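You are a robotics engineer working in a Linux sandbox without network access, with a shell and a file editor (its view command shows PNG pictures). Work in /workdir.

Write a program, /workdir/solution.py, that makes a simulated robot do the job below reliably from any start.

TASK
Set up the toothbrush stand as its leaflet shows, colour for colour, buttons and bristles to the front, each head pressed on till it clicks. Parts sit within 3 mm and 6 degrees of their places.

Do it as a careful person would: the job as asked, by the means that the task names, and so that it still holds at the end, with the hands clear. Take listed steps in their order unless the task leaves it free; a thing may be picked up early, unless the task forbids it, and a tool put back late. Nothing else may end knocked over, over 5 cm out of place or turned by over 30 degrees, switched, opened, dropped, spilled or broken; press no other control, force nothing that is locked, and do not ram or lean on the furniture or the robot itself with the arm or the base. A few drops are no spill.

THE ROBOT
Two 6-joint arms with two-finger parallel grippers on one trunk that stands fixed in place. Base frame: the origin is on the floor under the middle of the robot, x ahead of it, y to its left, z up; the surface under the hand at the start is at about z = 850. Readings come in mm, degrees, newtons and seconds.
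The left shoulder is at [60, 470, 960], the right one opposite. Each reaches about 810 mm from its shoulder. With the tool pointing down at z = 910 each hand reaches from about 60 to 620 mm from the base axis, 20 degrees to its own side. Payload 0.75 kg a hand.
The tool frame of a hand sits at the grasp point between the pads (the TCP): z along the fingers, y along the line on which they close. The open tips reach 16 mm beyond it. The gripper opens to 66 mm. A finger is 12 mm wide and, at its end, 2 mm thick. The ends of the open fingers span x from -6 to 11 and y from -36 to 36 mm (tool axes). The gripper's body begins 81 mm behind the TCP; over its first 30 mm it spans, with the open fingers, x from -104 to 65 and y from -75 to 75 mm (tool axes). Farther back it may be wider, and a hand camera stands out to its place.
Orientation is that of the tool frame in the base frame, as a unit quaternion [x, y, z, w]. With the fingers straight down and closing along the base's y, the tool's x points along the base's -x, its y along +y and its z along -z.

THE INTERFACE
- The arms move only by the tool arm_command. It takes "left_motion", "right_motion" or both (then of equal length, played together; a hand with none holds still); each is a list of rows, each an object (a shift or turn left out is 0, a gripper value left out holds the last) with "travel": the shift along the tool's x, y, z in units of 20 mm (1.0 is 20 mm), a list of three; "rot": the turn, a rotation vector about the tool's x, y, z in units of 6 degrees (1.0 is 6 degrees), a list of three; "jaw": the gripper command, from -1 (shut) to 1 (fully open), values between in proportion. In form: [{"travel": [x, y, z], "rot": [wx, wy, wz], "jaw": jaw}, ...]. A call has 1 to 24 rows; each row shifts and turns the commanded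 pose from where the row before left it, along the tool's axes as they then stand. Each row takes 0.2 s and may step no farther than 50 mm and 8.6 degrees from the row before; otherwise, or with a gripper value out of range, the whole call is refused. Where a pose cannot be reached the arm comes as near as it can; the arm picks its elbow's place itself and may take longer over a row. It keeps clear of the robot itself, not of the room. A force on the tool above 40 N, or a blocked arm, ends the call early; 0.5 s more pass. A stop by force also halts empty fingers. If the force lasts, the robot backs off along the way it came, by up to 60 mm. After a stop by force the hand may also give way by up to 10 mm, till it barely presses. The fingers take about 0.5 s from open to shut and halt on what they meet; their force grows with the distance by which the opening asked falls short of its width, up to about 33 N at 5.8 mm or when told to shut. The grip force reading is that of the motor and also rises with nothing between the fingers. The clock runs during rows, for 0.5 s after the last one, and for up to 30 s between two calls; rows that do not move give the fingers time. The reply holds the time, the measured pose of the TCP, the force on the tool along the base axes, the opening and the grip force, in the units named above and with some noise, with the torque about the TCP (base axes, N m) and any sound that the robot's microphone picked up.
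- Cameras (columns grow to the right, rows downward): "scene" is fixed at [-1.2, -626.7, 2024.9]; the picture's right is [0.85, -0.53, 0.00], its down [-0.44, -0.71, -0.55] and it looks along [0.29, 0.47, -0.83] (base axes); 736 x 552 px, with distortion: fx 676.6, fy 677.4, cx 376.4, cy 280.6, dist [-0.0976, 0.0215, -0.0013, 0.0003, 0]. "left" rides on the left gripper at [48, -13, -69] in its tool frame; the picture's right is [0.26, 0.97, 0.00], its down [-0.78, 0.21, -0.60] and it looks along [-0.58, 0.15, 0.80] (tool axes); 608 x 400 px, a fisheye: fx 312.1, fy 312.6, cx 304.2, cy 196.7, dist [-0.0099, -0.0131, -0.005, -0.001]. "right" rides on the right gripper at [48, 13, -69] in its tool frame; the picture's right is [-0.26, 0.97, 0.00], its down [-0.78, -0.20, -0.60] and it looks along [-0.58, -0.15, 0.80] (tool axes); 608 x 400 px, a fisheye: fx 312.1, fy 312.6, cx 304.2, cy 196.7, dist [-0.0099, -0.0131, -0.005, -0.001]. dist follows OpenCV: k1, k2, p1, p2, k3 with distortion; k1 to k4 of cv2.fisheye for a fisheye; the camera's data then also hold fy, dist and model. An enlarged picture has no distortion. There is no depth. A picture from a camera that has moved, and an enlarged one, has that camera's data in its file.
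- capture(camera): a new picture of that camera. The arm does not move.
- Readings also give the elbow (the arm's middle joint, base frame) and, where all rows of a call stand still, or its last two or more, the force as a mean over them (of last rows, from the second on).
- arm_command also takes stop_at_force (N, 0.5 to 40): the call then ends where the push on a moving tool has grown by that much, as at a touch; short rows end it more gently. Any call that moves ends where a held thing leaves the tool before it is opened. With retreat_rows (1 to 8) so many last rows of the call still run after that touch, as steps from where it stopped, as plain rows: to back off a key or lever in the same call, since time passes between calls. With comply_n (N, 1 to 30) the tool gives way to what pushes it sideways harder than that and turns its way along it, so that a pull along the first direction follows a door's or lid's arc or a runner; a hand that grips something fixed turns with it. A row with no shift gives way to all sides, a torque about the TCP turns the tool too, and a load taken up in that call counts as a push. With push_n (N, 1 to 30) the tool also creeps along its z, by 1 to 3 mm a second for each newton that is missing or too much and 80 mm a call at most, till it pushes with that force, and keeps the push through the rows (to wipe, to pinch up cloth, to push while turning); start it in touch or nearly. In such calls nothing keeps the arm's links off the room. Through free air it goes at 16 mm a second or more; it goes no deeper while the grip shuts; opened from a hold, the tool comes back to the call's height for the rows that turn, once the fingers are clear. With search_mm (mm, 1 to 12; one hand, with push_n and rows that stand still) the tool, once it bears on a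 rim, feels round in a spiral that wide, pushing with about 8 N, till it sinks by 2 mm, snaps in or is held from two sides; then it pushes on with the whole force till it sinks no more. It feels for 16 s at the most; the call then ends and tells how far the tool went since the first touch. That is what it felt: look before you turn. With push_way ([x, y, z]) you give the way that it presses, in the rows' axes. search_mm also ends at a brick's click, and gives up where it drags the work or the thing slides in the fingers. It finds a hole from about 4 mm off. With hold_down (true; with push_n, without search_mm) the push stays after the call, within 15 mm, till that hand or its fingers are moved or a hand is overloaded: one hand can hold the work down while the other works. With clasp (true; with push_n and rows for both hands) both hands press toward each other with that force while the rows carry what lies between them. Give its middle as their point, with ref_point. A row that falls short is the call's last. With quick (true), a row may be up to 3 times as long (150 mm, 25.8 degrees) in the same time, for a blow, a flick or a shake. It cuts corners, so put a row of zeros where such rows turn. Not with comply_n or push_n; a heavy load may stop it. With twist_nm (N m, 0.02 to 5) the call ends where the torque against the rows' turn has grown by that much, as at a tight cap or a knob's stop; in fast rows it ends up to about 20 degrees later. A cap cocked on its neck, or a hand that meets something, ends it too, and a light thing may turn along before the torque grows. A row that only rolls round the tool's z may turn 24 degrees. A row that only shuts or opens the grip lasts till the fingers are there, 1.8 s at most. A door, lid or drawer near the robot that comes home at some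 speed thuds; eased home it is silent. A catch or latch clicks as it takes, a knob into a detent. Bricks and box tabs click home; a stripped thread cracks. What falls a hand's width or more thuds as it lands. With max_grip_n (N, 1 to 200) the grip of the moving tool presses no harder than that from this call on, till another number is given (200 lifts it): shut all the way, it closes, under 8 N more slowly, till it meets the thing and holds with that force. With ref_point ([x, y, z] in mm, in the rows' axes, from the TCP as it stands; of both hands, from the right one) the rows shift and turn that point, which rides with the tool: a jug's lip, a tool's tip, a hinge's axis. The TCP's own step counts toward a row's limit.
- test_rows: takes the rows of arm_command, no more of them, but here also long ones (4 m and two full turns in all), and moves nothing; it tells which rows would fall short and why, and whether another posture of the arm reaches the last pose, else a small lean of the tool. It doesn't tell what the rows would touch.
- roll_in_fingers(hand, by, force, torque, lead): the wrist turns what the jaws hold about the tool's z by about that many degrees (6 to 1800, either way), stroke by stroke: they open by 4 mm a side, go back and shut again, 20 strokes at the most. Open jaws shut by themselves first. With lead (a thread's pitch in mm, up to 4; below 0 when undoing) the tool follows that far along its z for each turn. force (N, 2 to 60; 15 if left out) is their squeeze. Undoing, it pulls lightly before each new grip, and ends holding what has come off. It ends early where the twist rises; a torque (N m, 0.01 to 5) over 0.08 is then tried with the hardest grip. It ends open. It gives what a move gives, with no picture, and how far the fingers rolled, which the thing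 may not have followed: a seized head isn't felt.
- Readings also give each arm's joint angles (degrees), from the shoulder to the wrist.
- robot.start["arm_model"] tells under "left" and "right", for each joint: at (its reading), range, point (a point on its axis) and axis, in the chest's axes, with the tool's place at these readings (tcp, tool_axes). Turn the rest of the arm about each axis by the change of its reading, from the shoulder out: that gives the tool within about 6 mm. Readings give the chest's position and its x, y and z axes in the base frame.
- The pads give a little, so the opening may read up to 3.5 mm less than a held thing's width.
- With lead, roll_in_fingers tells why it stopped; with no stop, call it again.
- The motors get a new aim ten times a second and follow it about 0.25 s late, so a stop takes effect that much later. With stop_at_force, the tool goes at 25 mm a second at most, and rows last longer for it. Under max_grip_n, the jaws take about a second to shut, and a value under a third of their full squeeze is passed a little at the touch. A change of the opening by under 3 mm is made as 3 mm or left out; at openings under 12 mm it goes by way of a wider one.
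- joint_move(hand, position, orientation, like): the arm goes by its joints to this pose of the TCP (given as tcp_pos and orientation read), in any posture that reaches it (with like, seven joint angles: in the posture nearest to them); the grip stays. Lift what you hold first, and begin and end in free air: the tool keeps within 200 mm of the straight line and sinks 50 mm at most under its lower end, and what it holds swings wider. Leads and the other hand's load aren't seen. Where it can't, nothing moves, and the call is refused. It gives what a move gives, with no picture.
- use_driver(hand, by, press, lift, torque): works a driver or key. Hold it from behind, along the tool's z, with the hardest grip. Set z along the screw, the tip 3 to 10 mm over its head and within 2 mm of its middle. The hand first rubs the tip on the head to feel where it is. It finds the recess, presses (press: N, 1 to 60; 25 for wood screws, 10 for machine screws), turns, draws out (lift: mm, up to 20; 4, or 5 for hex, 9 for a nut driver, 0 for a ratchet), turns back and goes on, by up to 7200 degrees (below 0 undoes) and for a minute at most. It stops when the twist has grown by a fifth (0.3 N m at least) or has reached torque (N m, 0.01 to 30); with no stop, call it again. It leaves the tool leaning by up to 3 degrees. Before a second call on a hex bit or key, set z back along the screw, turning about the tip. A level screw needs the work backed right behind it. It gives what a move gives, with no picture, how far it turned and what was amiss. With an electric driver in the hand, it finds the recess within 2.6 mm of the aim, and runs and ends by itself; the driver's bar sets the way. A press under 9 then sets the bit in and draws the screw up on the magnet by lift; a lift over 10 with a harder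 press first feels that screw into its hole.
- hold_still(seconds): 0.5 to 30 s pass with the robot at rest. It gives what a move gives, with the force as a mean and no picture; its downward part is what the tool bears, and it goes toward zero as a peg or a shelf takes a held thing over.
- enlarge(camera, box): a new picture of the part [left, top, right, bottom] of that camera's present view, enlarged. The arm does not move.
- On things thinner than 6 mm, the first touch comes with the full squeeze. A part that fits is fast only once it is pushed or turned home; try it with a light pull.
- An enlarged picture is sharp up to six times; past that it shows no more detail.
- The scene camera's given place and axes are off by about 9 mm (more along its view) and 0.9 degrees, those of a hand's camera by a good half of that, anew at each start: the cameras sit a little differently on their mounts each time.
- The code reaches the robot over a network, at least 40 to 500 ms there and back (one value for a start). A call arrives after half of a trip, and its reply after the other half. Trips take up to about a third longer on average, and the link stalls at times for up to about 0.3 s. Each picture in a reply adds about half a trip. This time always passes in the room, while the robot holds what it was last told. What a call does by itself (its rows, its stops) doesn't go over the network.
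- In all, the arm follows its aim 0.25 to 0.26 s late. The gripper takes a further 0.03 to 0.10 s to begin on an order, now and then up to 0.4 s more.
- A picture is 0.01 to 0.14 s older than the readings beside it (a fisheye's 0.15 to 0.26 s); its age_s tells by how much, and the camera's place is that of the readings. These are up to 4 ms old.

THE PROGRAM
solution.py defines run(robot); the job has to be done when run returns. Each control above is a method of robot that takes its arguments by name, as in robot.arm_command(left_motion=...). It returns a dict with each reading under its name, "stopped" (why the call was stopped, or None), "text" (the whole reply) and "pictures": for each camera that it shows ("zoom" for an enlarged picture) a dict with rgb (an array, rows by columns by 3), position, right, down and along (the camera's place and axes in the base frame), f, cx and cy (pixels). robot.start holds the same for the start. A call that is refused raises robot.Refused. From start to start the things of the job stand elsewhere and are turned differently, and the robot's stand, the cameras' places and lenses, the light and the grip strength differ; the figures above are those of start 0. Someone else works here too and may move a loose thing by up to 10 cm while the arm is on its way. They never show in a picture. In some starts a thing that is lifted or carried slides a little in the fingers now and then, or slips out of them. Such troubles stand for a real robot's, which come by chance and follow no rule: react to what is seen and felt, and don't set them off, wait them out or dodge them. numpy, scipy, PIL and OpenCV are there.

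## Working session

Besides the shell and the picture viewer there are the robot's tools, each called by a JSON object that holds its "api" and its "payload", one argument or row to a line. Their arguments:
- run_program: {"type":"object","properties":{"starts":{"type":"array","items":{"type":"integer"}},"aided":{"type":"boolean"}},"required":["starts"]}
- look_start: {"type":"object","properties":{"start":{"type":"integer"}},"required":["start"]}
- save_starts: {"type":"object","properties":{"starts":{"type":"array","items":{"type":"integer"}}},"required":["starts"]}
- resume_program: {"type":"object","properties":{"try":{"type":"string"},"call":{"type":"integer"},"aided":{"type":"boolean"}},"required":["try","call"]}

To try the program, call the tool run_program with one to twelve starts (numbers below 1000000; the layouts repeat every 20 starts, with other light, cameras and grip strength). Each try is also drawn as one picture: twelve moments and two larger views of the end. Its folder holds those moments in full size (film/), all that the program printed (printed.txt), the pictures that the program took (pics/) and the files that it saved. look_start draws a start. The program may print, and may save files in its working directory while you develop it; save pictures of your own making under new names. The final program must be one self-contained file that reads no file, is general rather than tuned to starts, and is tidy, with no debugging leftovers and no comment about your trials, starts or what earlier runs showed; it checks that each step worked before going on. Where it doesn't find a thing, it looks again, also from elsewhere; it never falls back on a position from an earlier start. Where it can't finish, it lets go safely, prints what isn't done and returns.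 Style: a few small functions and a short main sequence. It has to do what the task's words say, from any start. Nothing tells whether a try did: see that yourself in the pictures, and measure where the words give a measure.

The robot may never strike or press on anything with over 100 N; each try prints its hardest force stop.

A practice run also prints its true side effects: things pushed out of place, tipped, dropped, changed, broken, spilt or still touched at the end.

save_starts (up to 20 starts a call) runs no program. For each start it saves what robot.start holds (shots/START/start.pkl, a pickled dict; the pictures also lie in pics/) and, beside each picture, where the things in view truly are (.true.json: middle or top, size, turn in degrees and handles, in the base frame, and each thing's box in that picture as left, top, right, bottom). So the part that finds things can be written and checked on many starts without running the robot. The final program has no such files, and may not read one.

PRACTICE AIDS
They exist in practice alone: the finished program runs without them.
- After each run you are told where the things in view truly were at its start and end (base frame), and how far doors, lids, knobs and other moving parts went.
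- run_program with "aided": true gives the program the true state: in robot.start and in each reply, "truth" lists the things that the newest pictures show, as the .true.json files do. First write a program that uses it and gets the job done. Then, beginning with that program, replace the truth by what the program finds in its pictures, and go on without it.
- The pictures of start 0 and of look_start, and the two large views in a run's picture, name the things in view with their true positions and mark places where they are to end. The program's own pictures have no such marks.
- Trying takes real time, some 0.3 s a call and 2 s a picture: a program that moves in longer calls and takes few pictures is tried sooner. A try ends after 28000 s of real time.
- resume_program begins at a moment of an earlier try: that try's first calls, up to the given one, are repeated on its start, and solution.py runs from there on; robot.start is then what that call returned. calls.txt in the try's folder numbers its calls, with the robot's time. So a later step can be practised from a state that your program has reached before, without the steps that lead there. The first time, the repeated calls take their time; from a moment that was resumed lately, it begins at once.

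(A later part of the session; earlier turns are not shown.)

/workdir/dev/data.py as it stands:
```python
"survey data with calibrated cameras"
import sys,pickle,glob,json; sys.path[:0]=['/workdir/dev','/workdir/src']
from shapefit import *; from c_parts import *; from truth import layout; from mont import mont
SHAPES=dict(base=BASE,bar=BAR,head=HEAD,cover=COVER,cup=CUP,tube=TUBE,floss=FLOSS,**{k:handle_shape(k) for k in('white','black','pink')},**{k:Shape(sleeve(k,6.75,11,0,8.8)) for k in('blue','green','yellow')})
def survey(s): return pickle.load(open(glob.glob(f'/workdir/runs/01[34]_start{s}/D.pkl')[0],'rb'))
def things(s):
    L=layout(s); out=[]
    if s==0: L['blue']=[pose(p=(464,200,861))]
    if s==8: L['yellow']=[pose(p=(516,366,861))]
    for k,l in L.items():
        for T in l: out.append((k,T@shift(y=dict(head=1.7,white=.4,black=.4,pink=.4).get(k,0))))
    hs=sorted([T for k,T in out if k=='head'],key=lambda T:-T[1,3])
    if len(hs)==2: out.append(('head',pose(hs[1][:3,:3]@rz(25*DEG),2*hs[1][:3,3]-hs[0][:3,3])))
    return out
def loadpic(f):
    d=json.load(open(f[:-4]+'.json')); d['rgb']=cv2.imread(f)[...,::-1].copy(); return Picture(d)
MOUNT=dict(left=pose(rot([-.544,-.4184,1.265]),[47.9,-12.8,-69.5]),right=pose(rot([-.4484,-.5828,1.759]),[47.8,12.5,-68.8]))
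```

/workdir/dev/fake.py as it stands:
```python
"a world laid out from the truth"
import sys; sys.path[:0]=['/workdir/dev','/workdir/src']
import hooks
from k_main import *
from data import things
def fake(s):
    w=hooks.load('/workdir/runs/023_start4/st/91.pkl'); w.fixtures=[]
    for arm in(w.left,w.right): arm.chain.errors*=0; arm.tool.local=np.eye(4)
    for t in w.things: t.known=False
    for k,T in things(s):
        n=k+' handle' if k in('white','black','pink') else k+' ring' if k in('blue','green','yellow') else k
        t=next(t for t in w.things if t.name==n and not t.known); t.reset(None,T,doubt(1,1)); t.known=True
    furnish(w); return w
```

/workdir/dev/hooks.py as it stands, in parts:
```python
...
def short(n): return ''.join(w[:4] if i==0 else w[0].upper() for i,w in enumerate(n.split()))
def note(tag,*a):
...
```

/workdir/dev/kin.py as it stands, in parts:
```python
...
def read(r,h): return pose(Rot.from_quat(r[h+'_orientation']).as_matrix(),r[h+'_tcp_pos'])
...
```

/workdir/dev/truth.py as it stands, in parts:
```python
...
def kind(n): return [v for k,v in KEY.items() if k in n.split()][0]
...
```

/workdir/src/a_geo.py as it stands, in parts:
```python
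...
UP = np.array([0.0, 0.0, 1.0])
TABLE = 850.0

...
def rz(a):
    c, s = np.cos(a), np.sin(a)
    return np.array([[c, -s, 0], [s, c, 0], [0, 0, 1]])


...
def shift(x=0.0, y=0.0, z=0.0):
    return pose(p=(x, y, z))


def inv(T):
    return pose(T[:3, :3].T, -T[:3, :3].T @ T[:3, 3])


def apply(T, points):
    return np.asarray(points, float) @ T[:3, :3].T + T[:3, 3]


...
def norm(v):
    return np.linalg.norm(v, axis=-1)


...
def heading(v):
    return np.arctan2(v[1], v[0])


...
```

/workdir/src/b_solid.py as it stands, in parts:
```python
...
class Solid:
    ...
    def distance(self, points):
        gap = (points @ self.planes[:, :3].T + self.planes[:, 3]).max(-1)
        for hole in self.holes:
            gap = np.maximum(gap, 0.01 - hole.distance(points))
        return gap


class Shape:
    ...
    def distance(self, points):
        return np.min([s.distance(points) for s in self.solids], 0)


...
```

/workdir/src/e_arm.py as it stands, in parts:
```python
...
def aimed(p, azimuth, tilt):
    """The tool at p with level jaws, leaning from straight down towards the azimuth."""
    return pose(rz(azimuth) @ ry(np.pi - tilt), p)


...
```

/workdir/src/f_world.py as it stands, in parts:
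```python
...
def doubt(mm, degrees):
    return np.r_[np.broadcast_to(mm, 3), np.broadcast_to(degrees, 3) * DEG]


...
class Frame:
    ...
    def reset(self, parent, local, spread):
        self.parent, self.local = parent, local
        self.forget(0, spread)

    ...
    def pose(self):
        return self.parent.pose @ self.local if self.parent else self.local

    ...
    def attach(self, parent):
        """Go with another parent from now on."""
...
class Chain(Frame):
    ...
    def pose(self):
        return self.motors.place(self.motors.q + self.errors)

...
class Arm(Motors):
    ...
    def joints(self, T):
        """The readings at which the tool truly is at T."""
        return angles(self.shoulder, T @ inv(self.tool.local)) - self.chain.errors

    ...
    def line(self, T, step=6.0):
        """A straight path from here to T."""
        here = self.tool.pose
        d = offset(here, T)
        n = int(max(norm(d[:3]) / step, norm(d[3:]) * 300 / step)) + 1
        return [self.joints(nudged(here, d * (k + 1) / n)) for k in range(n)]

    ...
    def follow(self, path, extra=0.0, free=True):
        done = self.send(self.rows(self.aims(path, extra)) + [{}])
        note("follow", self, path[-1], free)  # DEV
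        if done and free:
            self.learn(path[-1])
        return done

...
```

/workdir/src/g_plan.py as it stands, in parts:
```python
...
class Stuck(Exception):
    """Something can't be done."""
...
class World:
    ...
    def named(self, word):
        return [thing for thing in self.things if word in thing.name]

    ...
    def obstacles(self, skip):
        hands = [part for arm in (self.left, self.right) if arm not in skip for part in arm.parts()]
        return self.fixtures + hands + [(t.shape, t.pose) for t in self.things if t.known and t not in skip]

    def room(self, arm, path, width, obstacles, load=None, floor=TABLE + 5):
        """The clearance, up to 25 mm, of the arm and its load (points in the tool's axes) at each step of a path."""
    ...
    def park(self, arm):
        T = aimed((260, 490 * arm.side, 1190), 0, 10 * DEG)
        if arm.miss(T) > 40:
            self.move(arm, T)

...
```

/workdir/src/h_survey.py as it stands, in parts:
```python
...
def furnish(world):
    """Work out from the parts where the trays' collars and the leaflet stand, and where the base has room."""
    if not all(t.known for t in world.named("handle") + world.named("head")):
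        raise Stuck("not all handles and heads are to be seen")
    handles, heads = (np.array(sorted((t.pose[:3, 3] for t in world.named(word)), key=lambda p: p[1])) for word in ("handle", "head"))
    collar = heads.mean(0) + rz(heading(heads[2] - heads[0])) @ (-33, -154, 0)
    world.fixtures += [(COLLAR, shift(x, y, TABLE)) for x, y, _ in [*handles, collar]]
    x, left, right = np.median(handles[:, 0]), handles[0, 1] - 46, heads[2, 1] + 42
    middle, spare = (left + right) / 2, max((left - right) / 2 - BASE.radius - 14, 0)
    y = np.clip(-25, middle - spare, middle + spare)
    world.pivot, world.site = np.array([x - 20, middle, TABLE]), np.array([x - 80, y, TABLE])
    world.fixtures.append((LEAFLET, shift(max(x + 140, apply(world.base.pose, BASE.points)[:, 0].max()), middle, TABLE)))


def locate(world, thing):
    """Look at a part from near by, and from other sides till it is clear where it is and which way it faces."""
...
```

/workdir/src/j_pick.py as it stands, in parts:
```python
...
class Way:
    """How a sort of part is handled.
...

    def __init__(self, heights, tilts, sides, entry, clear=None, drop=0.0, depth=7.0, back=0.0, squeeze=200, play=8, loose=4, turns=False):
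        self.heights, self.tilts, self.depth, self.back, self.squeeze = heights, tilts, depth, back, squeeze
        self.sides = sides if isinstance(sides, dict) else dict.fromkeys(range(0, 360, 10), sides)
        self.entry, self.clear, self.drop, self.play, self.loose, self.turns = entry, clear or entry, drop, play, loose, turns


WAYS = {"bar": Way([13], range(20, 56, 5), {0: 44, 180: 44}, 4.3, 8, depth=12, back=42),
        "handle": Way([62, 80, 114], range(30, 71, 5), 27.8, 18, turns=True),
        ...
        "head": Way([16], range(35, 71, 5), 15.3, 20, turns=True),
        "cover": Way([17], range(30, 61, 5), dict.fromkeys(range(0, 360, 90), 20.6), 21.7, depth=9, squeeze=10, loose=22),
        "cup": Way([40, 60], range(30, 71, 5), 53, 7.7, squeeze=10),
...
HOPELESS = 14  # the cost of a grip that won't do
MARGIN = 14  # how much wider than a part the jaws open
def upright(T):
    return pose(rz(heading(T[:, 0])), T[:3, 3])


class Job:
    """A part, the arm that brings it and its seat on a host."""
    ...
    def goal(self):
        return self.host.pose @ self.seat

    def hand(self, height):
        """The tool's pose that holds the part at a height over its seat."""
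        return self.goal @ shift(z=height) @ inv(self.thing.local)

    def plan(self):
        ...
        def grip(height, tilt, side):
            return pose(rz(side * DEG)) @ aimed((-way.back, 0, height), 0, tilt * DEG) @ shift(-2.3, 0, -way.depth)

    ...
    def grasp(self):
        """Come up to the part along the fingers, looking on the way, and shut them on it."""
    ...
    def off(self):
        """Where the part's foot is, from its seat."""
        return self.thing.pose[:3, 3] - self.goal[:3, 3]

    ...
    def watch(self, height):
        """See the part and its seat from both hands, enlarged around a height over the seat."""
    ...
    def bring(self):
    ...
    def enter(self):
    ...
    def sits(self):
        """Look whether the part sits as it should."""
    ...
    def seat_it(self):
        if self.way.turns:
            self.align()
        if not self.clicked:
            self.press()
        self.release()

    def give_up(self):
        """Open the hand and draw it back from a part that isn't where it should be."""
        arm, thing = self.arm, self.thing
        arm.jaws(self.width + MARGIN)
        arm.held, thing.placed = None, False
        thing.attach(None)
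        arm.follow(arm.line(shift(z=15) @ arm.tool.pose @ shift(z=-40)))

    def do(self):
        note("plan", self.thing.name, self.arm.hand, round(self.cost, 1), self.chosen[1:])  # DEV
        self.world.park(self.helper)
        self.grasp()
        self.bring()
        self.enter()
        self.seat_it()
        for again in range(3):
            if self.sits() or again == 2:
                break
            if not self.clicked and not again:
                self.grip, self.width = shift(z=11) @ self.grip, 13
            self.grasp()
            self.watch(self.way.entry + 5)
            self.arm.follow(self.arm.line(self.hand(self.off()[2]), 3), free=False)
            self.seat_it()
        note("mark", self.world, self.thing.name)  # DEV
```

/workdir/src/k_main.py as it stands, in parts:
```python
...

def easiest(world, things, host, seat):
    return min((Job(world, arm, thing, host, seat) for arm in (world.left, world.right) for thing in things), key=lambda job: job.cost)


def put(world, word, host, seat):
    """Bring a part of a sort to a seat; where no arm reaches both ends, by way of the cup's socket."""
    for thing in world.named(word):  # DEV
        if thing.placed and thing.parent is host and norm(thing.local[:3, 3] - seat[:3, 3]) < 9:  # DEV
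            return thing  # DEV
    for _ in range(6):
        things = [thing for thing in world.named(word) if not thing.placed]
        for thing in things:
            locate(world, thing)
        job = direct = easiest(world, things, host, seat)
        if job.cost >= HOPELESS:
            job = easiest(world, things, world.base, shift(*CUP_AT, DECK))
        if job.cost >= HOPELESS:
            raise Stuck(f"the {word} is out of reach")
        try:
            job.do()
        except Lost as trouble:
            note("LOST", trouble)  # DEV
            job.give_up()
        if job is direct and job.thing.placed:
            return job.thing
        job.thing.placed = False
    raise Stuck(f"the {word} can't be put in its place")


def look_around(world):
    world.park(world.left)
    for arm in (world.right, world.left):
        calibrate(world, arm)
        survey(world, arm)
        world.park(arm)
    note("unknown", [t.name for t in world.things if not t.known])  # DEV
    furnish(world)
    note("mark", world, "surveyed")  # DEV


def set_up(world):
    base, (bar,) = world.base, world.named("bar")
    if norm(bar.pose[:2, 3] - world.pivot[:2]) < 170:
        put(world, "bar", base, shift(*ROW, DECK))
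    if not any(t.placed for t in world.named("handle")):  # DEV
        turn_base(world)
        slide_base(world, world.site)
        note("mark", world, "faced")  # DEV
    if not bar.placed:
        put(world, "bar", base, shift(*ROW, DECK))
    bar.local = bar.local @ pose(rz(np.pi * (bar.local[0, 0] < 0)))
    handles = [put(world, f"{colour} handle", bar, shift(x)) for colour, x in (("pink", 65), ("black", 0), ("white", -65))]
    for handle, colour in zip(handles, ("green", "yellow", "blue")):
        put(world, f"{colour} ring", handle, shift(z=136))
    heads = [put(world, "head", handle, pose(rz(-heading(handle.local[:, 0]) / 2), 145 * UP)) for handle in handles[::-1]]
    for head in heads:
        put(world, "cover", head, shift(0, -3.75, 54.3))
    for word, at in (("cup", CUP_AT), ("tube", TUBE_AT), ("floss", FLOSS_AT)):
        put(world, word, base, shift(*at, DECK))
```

```bash
cd /workdir; export OMP_NUM_THREADS=1 OPENBLAS_NUM_THREADS=1
cat > tmp/pl4.py <<'E'
import sys; sys.path[:0]=['/workdir/dev']
from fake import *
import k_main,time
out=[]
def detail(j):
    o=[]; w=j.world; arm=j.arm
    for E,T in ((upright(j.thing.pose),)*2,(j.goal@shift(z=j.way.drop),)*2):
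        T=E@j.grip; path=[arm.joints(P) for P in (T,T@shift(z=-20),T@shift(z=-45),shift(z=j.way.clear-j.way.drop+10)@T)]; wd=min(j.width+MARGIN,66)
        obs=[(t.name,t.shape,t.pose) for t in w.things if t is not j.thing]+[('fix%d'%i,*f) for i,f in enumerate(w.fixtures)]+[('self',j.thing.shape,E)]
        g=sorted((w.room(arm,path[:3] if n=='self' else path,wd,[(s,P)],floor=0).min(),n) for n,s,P in obs)[:2]
        o.append('az%.0f s%.1f '%(heading(T[:,2])/DEG,max(map(strain,path)))+','.join('%s %.0f'%(hooks.short(n),d) for d,n in g))
    return '[h%s t%s '%j.chosen[1][0][1:3]+' | '.join(o)+']'
def do(j):
    out.append('%s%s%.1f'%(j.thing.name[0],j.arm.hand[0].upper(),j.cost)+(detail(j) if j.cost>float(sys.argv[2]) else '')); j.thing.reset(j.host,j.seat,doubt(1,1)); j.thing.placed=True
Job.carry=Job.do=do; Job.check=lambda j:None; k_main.locate=lambda w,t:None; k_main.turn_base=lambda w:None
k_main.slide_base=lambda w,p:w.base.reset(None,pose(rz(FACING),p),doubt(1,1))
for s in eval(sys.argv[1]):
    w=fake(s); out.clear(); t=time.time()
    try: set_up(w)
    except Stuck as e: out.append(str(e))
    print(s,*out,'%.0fs'%(time.time()-t),flush=True)
E
python tmp/pl4.py "[1,3,7]" 3.3 > tmp/a.txt & python tmp/pl4.py "[15,18,19]" 3.3 > tmp/b.txt; wait; cat tmp/a.txt tmp/b.txt
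```

```text
1 bL5.0[h13 t45 az-92 s0.0 pinkH 3,self 7 | az-90 s0.1 base 3,blacH 6] pL0.2 bL1.2 wL0.2 gL0.7 yL0.6 bL0.6 hR1.9 hR2.1 hR4.0[h16 t45 az8 s0.5 self 7,cove 16 | az-30 s0.1 head 3,greeR 6] cR0.4 cR0.5 cR0.4 cR0.3 tR0.9 fR0.7 21s
3 bL6.1[h13 t50 az-92 s0.0 self 7,pinkH 7 | az-90 s0.0 blacH 1,base 3] pL0.2 bL1.8 wL0.2 gL1.3 yL0.6 bL0.6 hR1.9 hR2.2 hR2.3 cR0.4 cR0.5 cR0.6 cR0.3 tR4.2[h29 t60 az-10 s0.4 fix3 6,bar 6 | az-10 s0.0 base 5,cup 6] fR0.5 19s
7 bL7.3[h13 t45 az-94 s0.0 pinkH 3,self 7 | az-90 s0.0 blacH 1,base 3] pL0.2 bL3.4[h114 t40 az-34 s0.5 whitH 4,self 7 | az0 s0.3 self 7,pinkH 17] wL0.2 gL1.8 yL0.6 bL0.6 hR2.2 hR2.2 hR2.4 cR3.1 cR0.4 cR0.7 cR0.5 tR2.8 fR0.7 16s
15 bL7.1[h13 t50 az-93 s0.0 self 7,pinkH 7 | az-90 s0.2 blacH 0,base 3] pL0.2 bL4.0[h114 t35 az-73 s0.0 whitH 2,self 7 | az-40 s0.0 self 7,bar 25] wL0.2 gL1.4 yL0.6 bL0.6 hR1.9 hR1.9 hR1.9 cR0.4 cR0.4 cR1.4 cR0.3 tR0.8 fR0.5 21s
18 bL3.2 pL0.2 bL1.2 wL0.2 gL0.7 yL0.6 bL0.6 hR1.9 hR2.2 hR2.3 cR0.4 cR0.4 cR0.5 cR0.3 tR4.7[h29 t60 az58 s0.0 flos 5,fix3 6 | az50 s0.8 base 5,self 7] fR0.7 21s
19 bL2.5 pL0.2 bL1.3 wL0.2 gL0.6 yL0.6 bL0.6 hR2.2 hR2.9 hR6.2[h16 t50 az20 s1.1 cove 7,self 7 | az-20 s0.0 greeR 6,head 7] cR1.8 cR0.4 cR5.1[h17 t55 az81 s0.0 tube 0,bar 4 | az90 s0.0 self 7,head 10] cR0.3 tR0.8 fR0.8 19s
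```

```bash
cd /workdir; python - <<'E'
def sub(f,a,b):
    s=open(f).read(); assert s.count(a)==1,(f,a,s.count(a)); open(f,'w').write(s.replace(a,b))
f='src/j_pick.py'
sub(f,'Way([13], range(20, 56, 5), {0: 44, 180: 44}, 4.3, 8, depth=12, back=42)','Way([15], range(20, 46, 5), {90: 40, 270: 40}, 4.3, 8, depth=12, aside=(2.5, 32.5))')
sub(f,'back=0.0,','aside=(0, 0),')
sub(f,'self.back, self.squeeze = heights, tilts, depth, back, squeeze','self.aside, self.squeeze = heights, tilts, depth, aside, squeeze')
sub(f,'(-way.back, 0, height)','(*way.aside, height)')
sub(f,'Way([17], range(30, 61, 5)','Way([17], range(10, 61, 5)')
s=open(f).read()
a=s.index('    def do(self):')
s=s[:a]+'''    def carry(self):
        note("plan", self.thing.name, self.arm.hand, round(self.cost, 1), self.chosen[1:])  # DEV
        self.world.park(self.helper)
        self.grasp()
        self.bring()
        self.enter()
        self.seat_it()

    def check(self):
        """Take the part again and set it right as long as it doesn't sit well; a head is then pressed by its neck."""
        if not self.clicked:
            self.grip, self.width = shift(z=11) @ self.grip, 13
        for again in range(3):
            if self.sits() or again == 2:
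                break
            self.grasp()
            self.watch(self.way.entry + 5)
            self.arm.follow(self.arm.line(self.hand(self.off()[2]), 3), free=False)
            self.seat_it()
        note("mark", self.world, self.thing.name)  # DEV
'''
open(f,'w').write(s)
f='src/k_main.py'
s=open(f).read()
a,b=s.index('def put('),s.index('def look_around')
s=s[:a]+'''def relay(world, things, host, seat, limit):
    """The job that sets one of the things down where a second grip gets it to the seat for less than the limit."""
    base, best = world.base, None
    for thing in things:
        start, others = thing.local, world.obstacles([world.left, world.right, thing])
        spots = sorted(world.spots, key=lambda p: -min(shape.distance(apply(inv(T), [p + 12 * UP]))[0] for shape, T in others))
        for spot, turn in itertools.product(spots[:8], np.arange(0, thing.kind.period or 1, (thing.kind.period or 4) / 4)):
            there = pose(rz(turn), spot)
            thing.local = there
            second = easiest(world, [thing], host, seat).cost
            thing.local = start
            if second < limit:
                job = easiest(world, [thing], base, inv(base.pose) @ there)
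                if max(job.cost, second) < limit:
                    best, limit = job, max(job.cost, second)
            if limit < 2.5:
                return best
    return best


def put(world, word, host, seat):
    """Bring a part of a sort to a seat, with a change of grip on the way if no one grip suits both ends."""
    for thing in world.named(word):  # DEV
        if thing.placed and thing.parent is host and norm(thing.local[:3, 3] - seat[:3, 3]) < 9:  # DEV
            return thing  # DEV
    for _ in range(6):
        things = [thing for thing in world.named(word) if not thing.placed]
        for thing in things:
            locate(world, thing)
        job = direct = easiest(world, things, host, seat)
        if direct.cost > 6:
            job = relay(world, things, host, seat, direct.cost - 2) or direct
        if job.cost >= HOPELESS:
            raise Stuck(f"the {word} is out of reach")
        try:
            job.carry()
            if job is direct:
                job.check()
                return job.thing
            job.thing.attach(None)
            job.thing.placed = False
        except Lost as trouble:
            note("LOST", trouble)  # DEV
            job.give_up()
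    raise Stuck(f"the {word} can't be put in its place")


'''+s[b:]
s=s.replace('''    handles = [put(world, f"{colour} handle", bar, shift(x)) for colour, x in (("pink", 65), ("black", 0), ("white", -65))]
''','''    for colour, x in ORDER:
        put(world, f"{colour} handle", bar, shift(x))
    handles = world.named("handle")[::-1]
''').replace('def easiest','ORDER = (("pink", 65), ("white", -65), ("black", 0))\n\n\ndef easiest')
open(f,'w').write(s)
sub('src/h_survey.py','''    collar = heads.mean(0) + rz(heading(heads[2] - heads[0])) @ (-33, -154, 0)
    world.fixtures += [(COLLAR, shift(x, y, TABLE)) for x, y, _ in [*handles, collar]]
''','''    trays = [pose(rz(heading(row[2] - row[0]) - np.pi / 2), (*row.mean(0)[:2], TRAY)) for row in (handles, heads)]
    world.fixtures += [(COLLAR, shift(x, y, TABLE)) for x, y, _ in [*handles, apply(trays[1], (154, -33, 0))]]
    world.spots = [*apply(trays[0], [(-72, y, 0) for y in (-60, 0, 60)]),
                   *apply(trays[1], [(x, y, 0) for x in (-15, 40, 95) for y in (-90, -30, 30, 75)])]
''')
sub('src/a_geo.py','TABLE = 850.0','TABLE, TRAY = 850.0, 855.0')
E
export OMP_NUM_THREADS=1 OPENBLAS_NUM_THREADS=1
python tmp/pl4.py "range(10)" 3.9 > tmp/a.txt & python tmp/pl4.py "range(10,20)" 3.9 > tmp/b.txt; wait; cat tmp/a.txt tmp/b.txt | sed 's/gL[0-9.]* yL[0-9.]* bL[0-9.]* //'
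```

```text
0 bL4.1[h15 t45 az-4 s0.2 self 1,base 22 | az-0 s0.0 self 1,base 2] pL0.2 wL0.2 bL0.7 hR1.9 hR2.2 hR2.6 cR0.5 cR0.3 cR0.4 cR0.3 tR3.5 fR0.5 21s
1 bL3.9[h15 t45 az-2 s0.0 self 1,base 22 | az-0 s0.0 self 1,base 2] pL0.2 wL0.2 bL0.6 hR1.9 hR2.1 hR4.0[h16 t45 az8 s0.5 self 7,cove 16 | az-30 s0.1 head 3,greeR 6] cR0.3 cR0.5 cR0.4 cR0.3 tR0.9 fR0.7 21s
2 bL6.1[h15 t20 az5 s0.2 self 1,pinkH 6 | az0 s0.0 self 1,base 2] pL0.2 wL0.2 bL0.6 hL1.9 hR2.7 hR2.1 cR0.4 cL1.9 cR4.8[h17 t55 az116 s0.0 bar 4,base 4 | az90 s0.7 self 7,head 10] cR1.7 cR0.6 tR1.0 fR0.5 23s
3 bL4.0[h15 t45 az-2 s0.1 self 1,base 22 | az-0 s0.0 self 1,base 2] pL0.2 wL0.3 bL0.8 hR1.9 hR2.2 hR2.3 cR0.4 cR0.4 cR0.3 cR0.3 tR4.2[h29 t60 az-10 s0.4 fix3 6,bar 6 | az-10 s0.0 base 5,cup 6] fR0.5 20s
4 bL4.1[h15 t45 az1 s0.2 self 1,base 22 | az-0 s0.0 self 1,base 2] pL0.2 wL0.2 bL0.6 hR1.9 hR2.2 hR2.3 cR0.6 cR0.3 cR3.6 cR0.3 tR2.1 fR0.8 18s
5 bL6.4[h15 t20 az-6 s0.2 self 1,pinkH 5 | az0 s0.0 self 1,base 2] pL0.2 wL0.2 bL0.7 hR2.1 hR2.2 hR2.2 cR0.6 cR0.3 cR1.1 cR0.4 tR2.5 fR0.7 23s
6 bL4.2[h15 t45 az2 s0.3 self 1,base 22 | az-0 s0.0 self 1,base 2] pL0.2 wL0.2 bL0.7 hR1.9 hR1.9 hR1.9 cR0.6 cR2.3 cR2.5 cR0.3 tR5.2[h29 t40 az45 s0.5 fix3 5,self 6 | az40 s0.6 base 3,self 6] fR0.5 19s
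7 bL5.4[h15 t45 az-4 s0.7 self 1,base 22 | az-0 s0.0 self 1,base 2] pL0.2 wL0.3 bL0.7 hR2.2 hR2.2 hR2.4 cR3.3 cR0.5 cR0.6 cR0.5 tR2.8 fR0.7 17s
8 bL4.4[h15 t45 az1 s0.4 self 1,base 22 | az-0 s0.0 self 1,base 2] pL0.2 wL0.2 bL0.7 hR2.0 hR1.9 hR2.1 cR2.4 cR2.3 cR0.6 cR0.3 tR3.0 fR0.7 19s
9 bL4.2[h15 t45 az2 s0.3 self 1,base 22 | az-0 s0.0 self 1,base 2] pL0.2 wL0.2 bL0.7 hR2.2 hR2.8 hR2.6 cR1.8 cR1.3 cR0.6 cR0.3 tR2.7 fR0.5 19s
10 bL4.1[h15 t45 az-18 s0.1 self 1,base 17 | az2 s0.0 self 1,base 2] pL0.2 wL0.2 bL0.6 hR1.9 hR2.1 hR2.3 cR0.6 cR1.2 cR1.3 cR0.3 tR2.3 fR0.5 18s
11 bL4.0[h15 t45 az11 s0.0 self 1,base 17 | az-3 s0.0 self 1,base 2] pL0.2 wL0.2 bL0.7 hL1.9 hR2.8 hR4.2[h16 t50 az174 s0.6 cove 6,tube 6 | az130 s0.0 greeR 6,self 7] cR2.2 cR0.7 cR5.4[h17 t20 az64 s0.0 flos 2,self 7 | az90 s0.7 self 7,head 10] cR0.3 tR0.8 fR0.9 23s
12 bL3.9[h15 t45 az2 s0.1 self 1,base 22 | az-0 s0.0 self 1,base 2] pL0.2 wL0.2 bL0.7 hR2.1 hR2.2 hR1.9 cR0.6 cR0.8 cR0.4 cR0.3 tR2.9 fR0.6 21s
13 bL4.4[h15 t45 az-2 s0.4 self 1,base 22 | az-0 s0.0 self 1,base 2] pL0.2 wL0.2 bL0.7 hR1.9 hR2.1 hR2.1 cR0.6 cR0.5 cR0.3 cR0.3 tR0.8 fR0.5 18s
14 bL6.1[h15 t45 az-1 s0.9 self 1,base 22 | az-0 s0.0 self 1,base 2] pL0.2 wL0.2 bL0.7 hR2.0 hR1.9 hR1.9 cR1.9 cR1.9 cR1.4 cR0.3 tR1.2 fR0.6 21s
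15 bL3.9[h15 t45 az-3 s0.0 self 1,base 22 | az-0 s0.0 self 1,base 2] pL0.2 wL0.2 bL1.2 hR1.9 hR1.9 hR1.9 cR0.4 cR0.3 cR0.5 cR0.3 tR0.8 fR0.5 21s
16 bL3.9[h15 t45 az8 s0.0 self 1,base 22 | az-0 s0.0 self 1,base 2] pL0.2 wL0.2 bL0.6 hL2.0 hR2.2 hR1.9 cR1.2 cR3.5 cR6.9[h17 t25 az-63 s0.0 cup -1,self 7 | az90 s0.0 self 7,head 10] cR0.3 tR1.6 fR0.7 35s
17 bL4.4[h15 t45 az-3 s0.4 self 1,base 22 | az-0 s0.0 self 1,base 2] pL0.2 wL0.2 bL0.6 hR1.9 hR2.2 hR4.0[h16 t50 az48 s0.3 cove 4,self 7 | az10 s0.0 greeR 6,self 7] cR0.6 cR0.3 cR0.9 cR0.3 tR0.8 fR0.5 19s
18 bL3.9[h15 t45 az1 s0.0 self 1,base 22 | az-0 s0.0 self 1,base 2] pL0.2 wL0.2 bL0.6 hR1.9 hR2.2 hR2.3 cR0.4 cR0.4 cR0.3 cR0.3 tR4.7[h29 t60 az58 s0.0 flos 5,fix3 6 | az50 s0.8 base 5,self 7] fR0.7 19s
19 bL5.1[h15 t45 az1 s0.6 self 1,base 22 | az-0 s0.0 self 1,base 2] pL0.2 wL0.2 bL0.7 hR2.2 hR2.9 hR0.7 hR2.0 cR1.9 cR0.4 cR2.0 cR0.3 tR0.8 fR0.8 21s
```

```bash
cd /workdir; python - <<'E'
def sub(f,a,b):
    s=open(f).read(); assert s.count(a)==1,(f,a,s.count(a)); open(f,'w').write(s.replace(a,b))
f='src/j_pick.py'
sub(f,'Way([15], range(20, 46, 5), {90: 40, 270: 40}, 4.3, 8, depth=12, aside=(2.5, 32.5))','Way([13], range(20, 56, 5), {0: 44, 90: 40, 180: 44, 270: 40}, 4.3, 8, depth=12, aside=((-42, 0, 0), (2.5, 32.5, 3.5)))')
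sub(f,'aside=(0, 0),','aside=((0, 0, 0),) * 2,')
sub(f,'aimed((*way.aside, height), 0,','aimed(way.aside[side % 180 > 0] + height * UP, 0,')
sub('src/b_solid.py','gap = np.maximum(gap, 0.01 - hole.distance(points))','walls = hole.planes[hole.planes[:, 2] < 0.9]\n            gap = np.maximum(gap, 0.01 - (points @ walls[:, :3].T + walls[:, 3]).max(-1))')
sub('src/k_main.py','''        spots = sorted(world.spots, key=lambda p: -min(shape.distance(apply(inv(T), [p + 12 * UP]))[0] for shape, T in others))
        for spot, turn in itertools.product(spots[:8], np''','''        room = np.min([shape.distance(apply(inv(T), world.spots + 12 * UP)) for shape, T in others], 0)
        spots = [world.spots[i] for i in np.argsort(-room)[:8] if room[i] > thing.shape.high[0] + 12]
        for spot, turn in itertools.product(spots, np''')
sub('src/h_survey.py','''[*apply(trays[0], [(-72, y, 0) for y in (-60, 0, 60)]),
                   *apply(trays[1], [(x, y, 0) for x in (-15, 40, 95) for y in (-90, -30, 30, 75)])]''','''np.vstack([apply(trays[0], [(-72, y, 0) for y in (-60, 0, 60)]),
                             apply(trays[1], [(x, y, 0) for x in (-15, 40, 95) for y in (-90, -30, 30, 75)])])''')
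E
export OMP_NUM_THREADS=1 OPENBLAS_NUM_THREADS=1
sed 's/^out=\[\]/out=[]\nr=k_main.put\ndef put(w,word,*a):\n    if word!="bar": raise Stuck("")\n    return r(w,word,*a)\nk_main.put=put/' tmp/pl4.py > tmp/pl6.py; python tmp/pl6.py "range(20)" 0
```

```text
0 bL1.6[h13 t25 az-4 s0.3 self 4,pinkH 18 | az0 s0.0 base 3,self 4]  0s
1 bL1.4[h13 t25 az-2 s0.1 self 4,pinkH 18 | az0 s0.0 base 3,self 4]  0s
2 bL2.1[h13 t25 az5 s0.5 self 4,pinkH 18 | az0 s0.0 base 3,self 4]  0s
3 bL1.3[h13 t25 az-2 s0.1 self 4,pinkH 18 | az0 s0.0 base 3,self 4]  0s
4 bL1.4[h13 t25 az1 s0.2 self 4,pinkH 18 | az0 s0.0 base 3,self 4]  0s
5 bL2.2[h13 t25 az-6 s0.5 self 4,pinkH 17 | az0 s0.0 base 3,self 4]  0s
6 bL1.5[h13 t25 az2 s0.2 self 4,pinkH 17 | az0 s0.0 base 3,self 4]  0s
7 bL1.6[h13 t25 az-4 s0.3 self 4,pinkH 17 | az0 s0.0 base 3,self 4]  0s
8 bL1.6[h13 t25 az1 s0.3 self 4,pinkH 18 | az0 s0.0 base 3,self 4]  0s
9 bL1.6[h13 t25 az2 s0.3 self 4,pinkH 17 | az0 s0.0 base 3,self 4]  0s
10 bL1.2[h13 t20 az-18 s0.0 self 4,base 25 | az2 s0.0 base 3,self 4]  0s
11 bL1.2[h13 t20 az-169 s0.0 self 4,base 25 | az-3 s0.0 base 3,self 4]  0s
12 bL1.4[h13 t25 az2 s0.2 self 4,whitH 22 | az-0 s0.0 base 3,self 4]  0s
13 bL1.6[h13 t25 az-2 s0.3 self 4,pinkH 17 | az0 s0.0 base 3,self 4]  0s
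14 bL2.1[h13 t25 az-1 s0.5 self 4,pinkH 17 | az0 s0.0 base 3,self 4]  0s
15 bL1.3[h13 t30 az-3 s0.0 self 4,base 25 | az0 s0.0 base 3,self 4]  0s
16 bL1.0[h13 t40 az-82 s0.0 self 7,pinkH 18 | az-90 s0.0 base 3,self 7]  0s
17 bL1.6[h13 t25 az-3 s0.3 self 4,pinkH 18 | az0 s0.0 base 3,self 4]  0s
18 bL1.4[h13 t25 az1 s0.1 self 4,pinkH 18 | az0 s0.0 base 3,self 4]  0s
19 bL1.9[h13 t25 az1 s0.4 self 4,pinkH 18 | az0 s0.0 base 3,self 4]  0s
```

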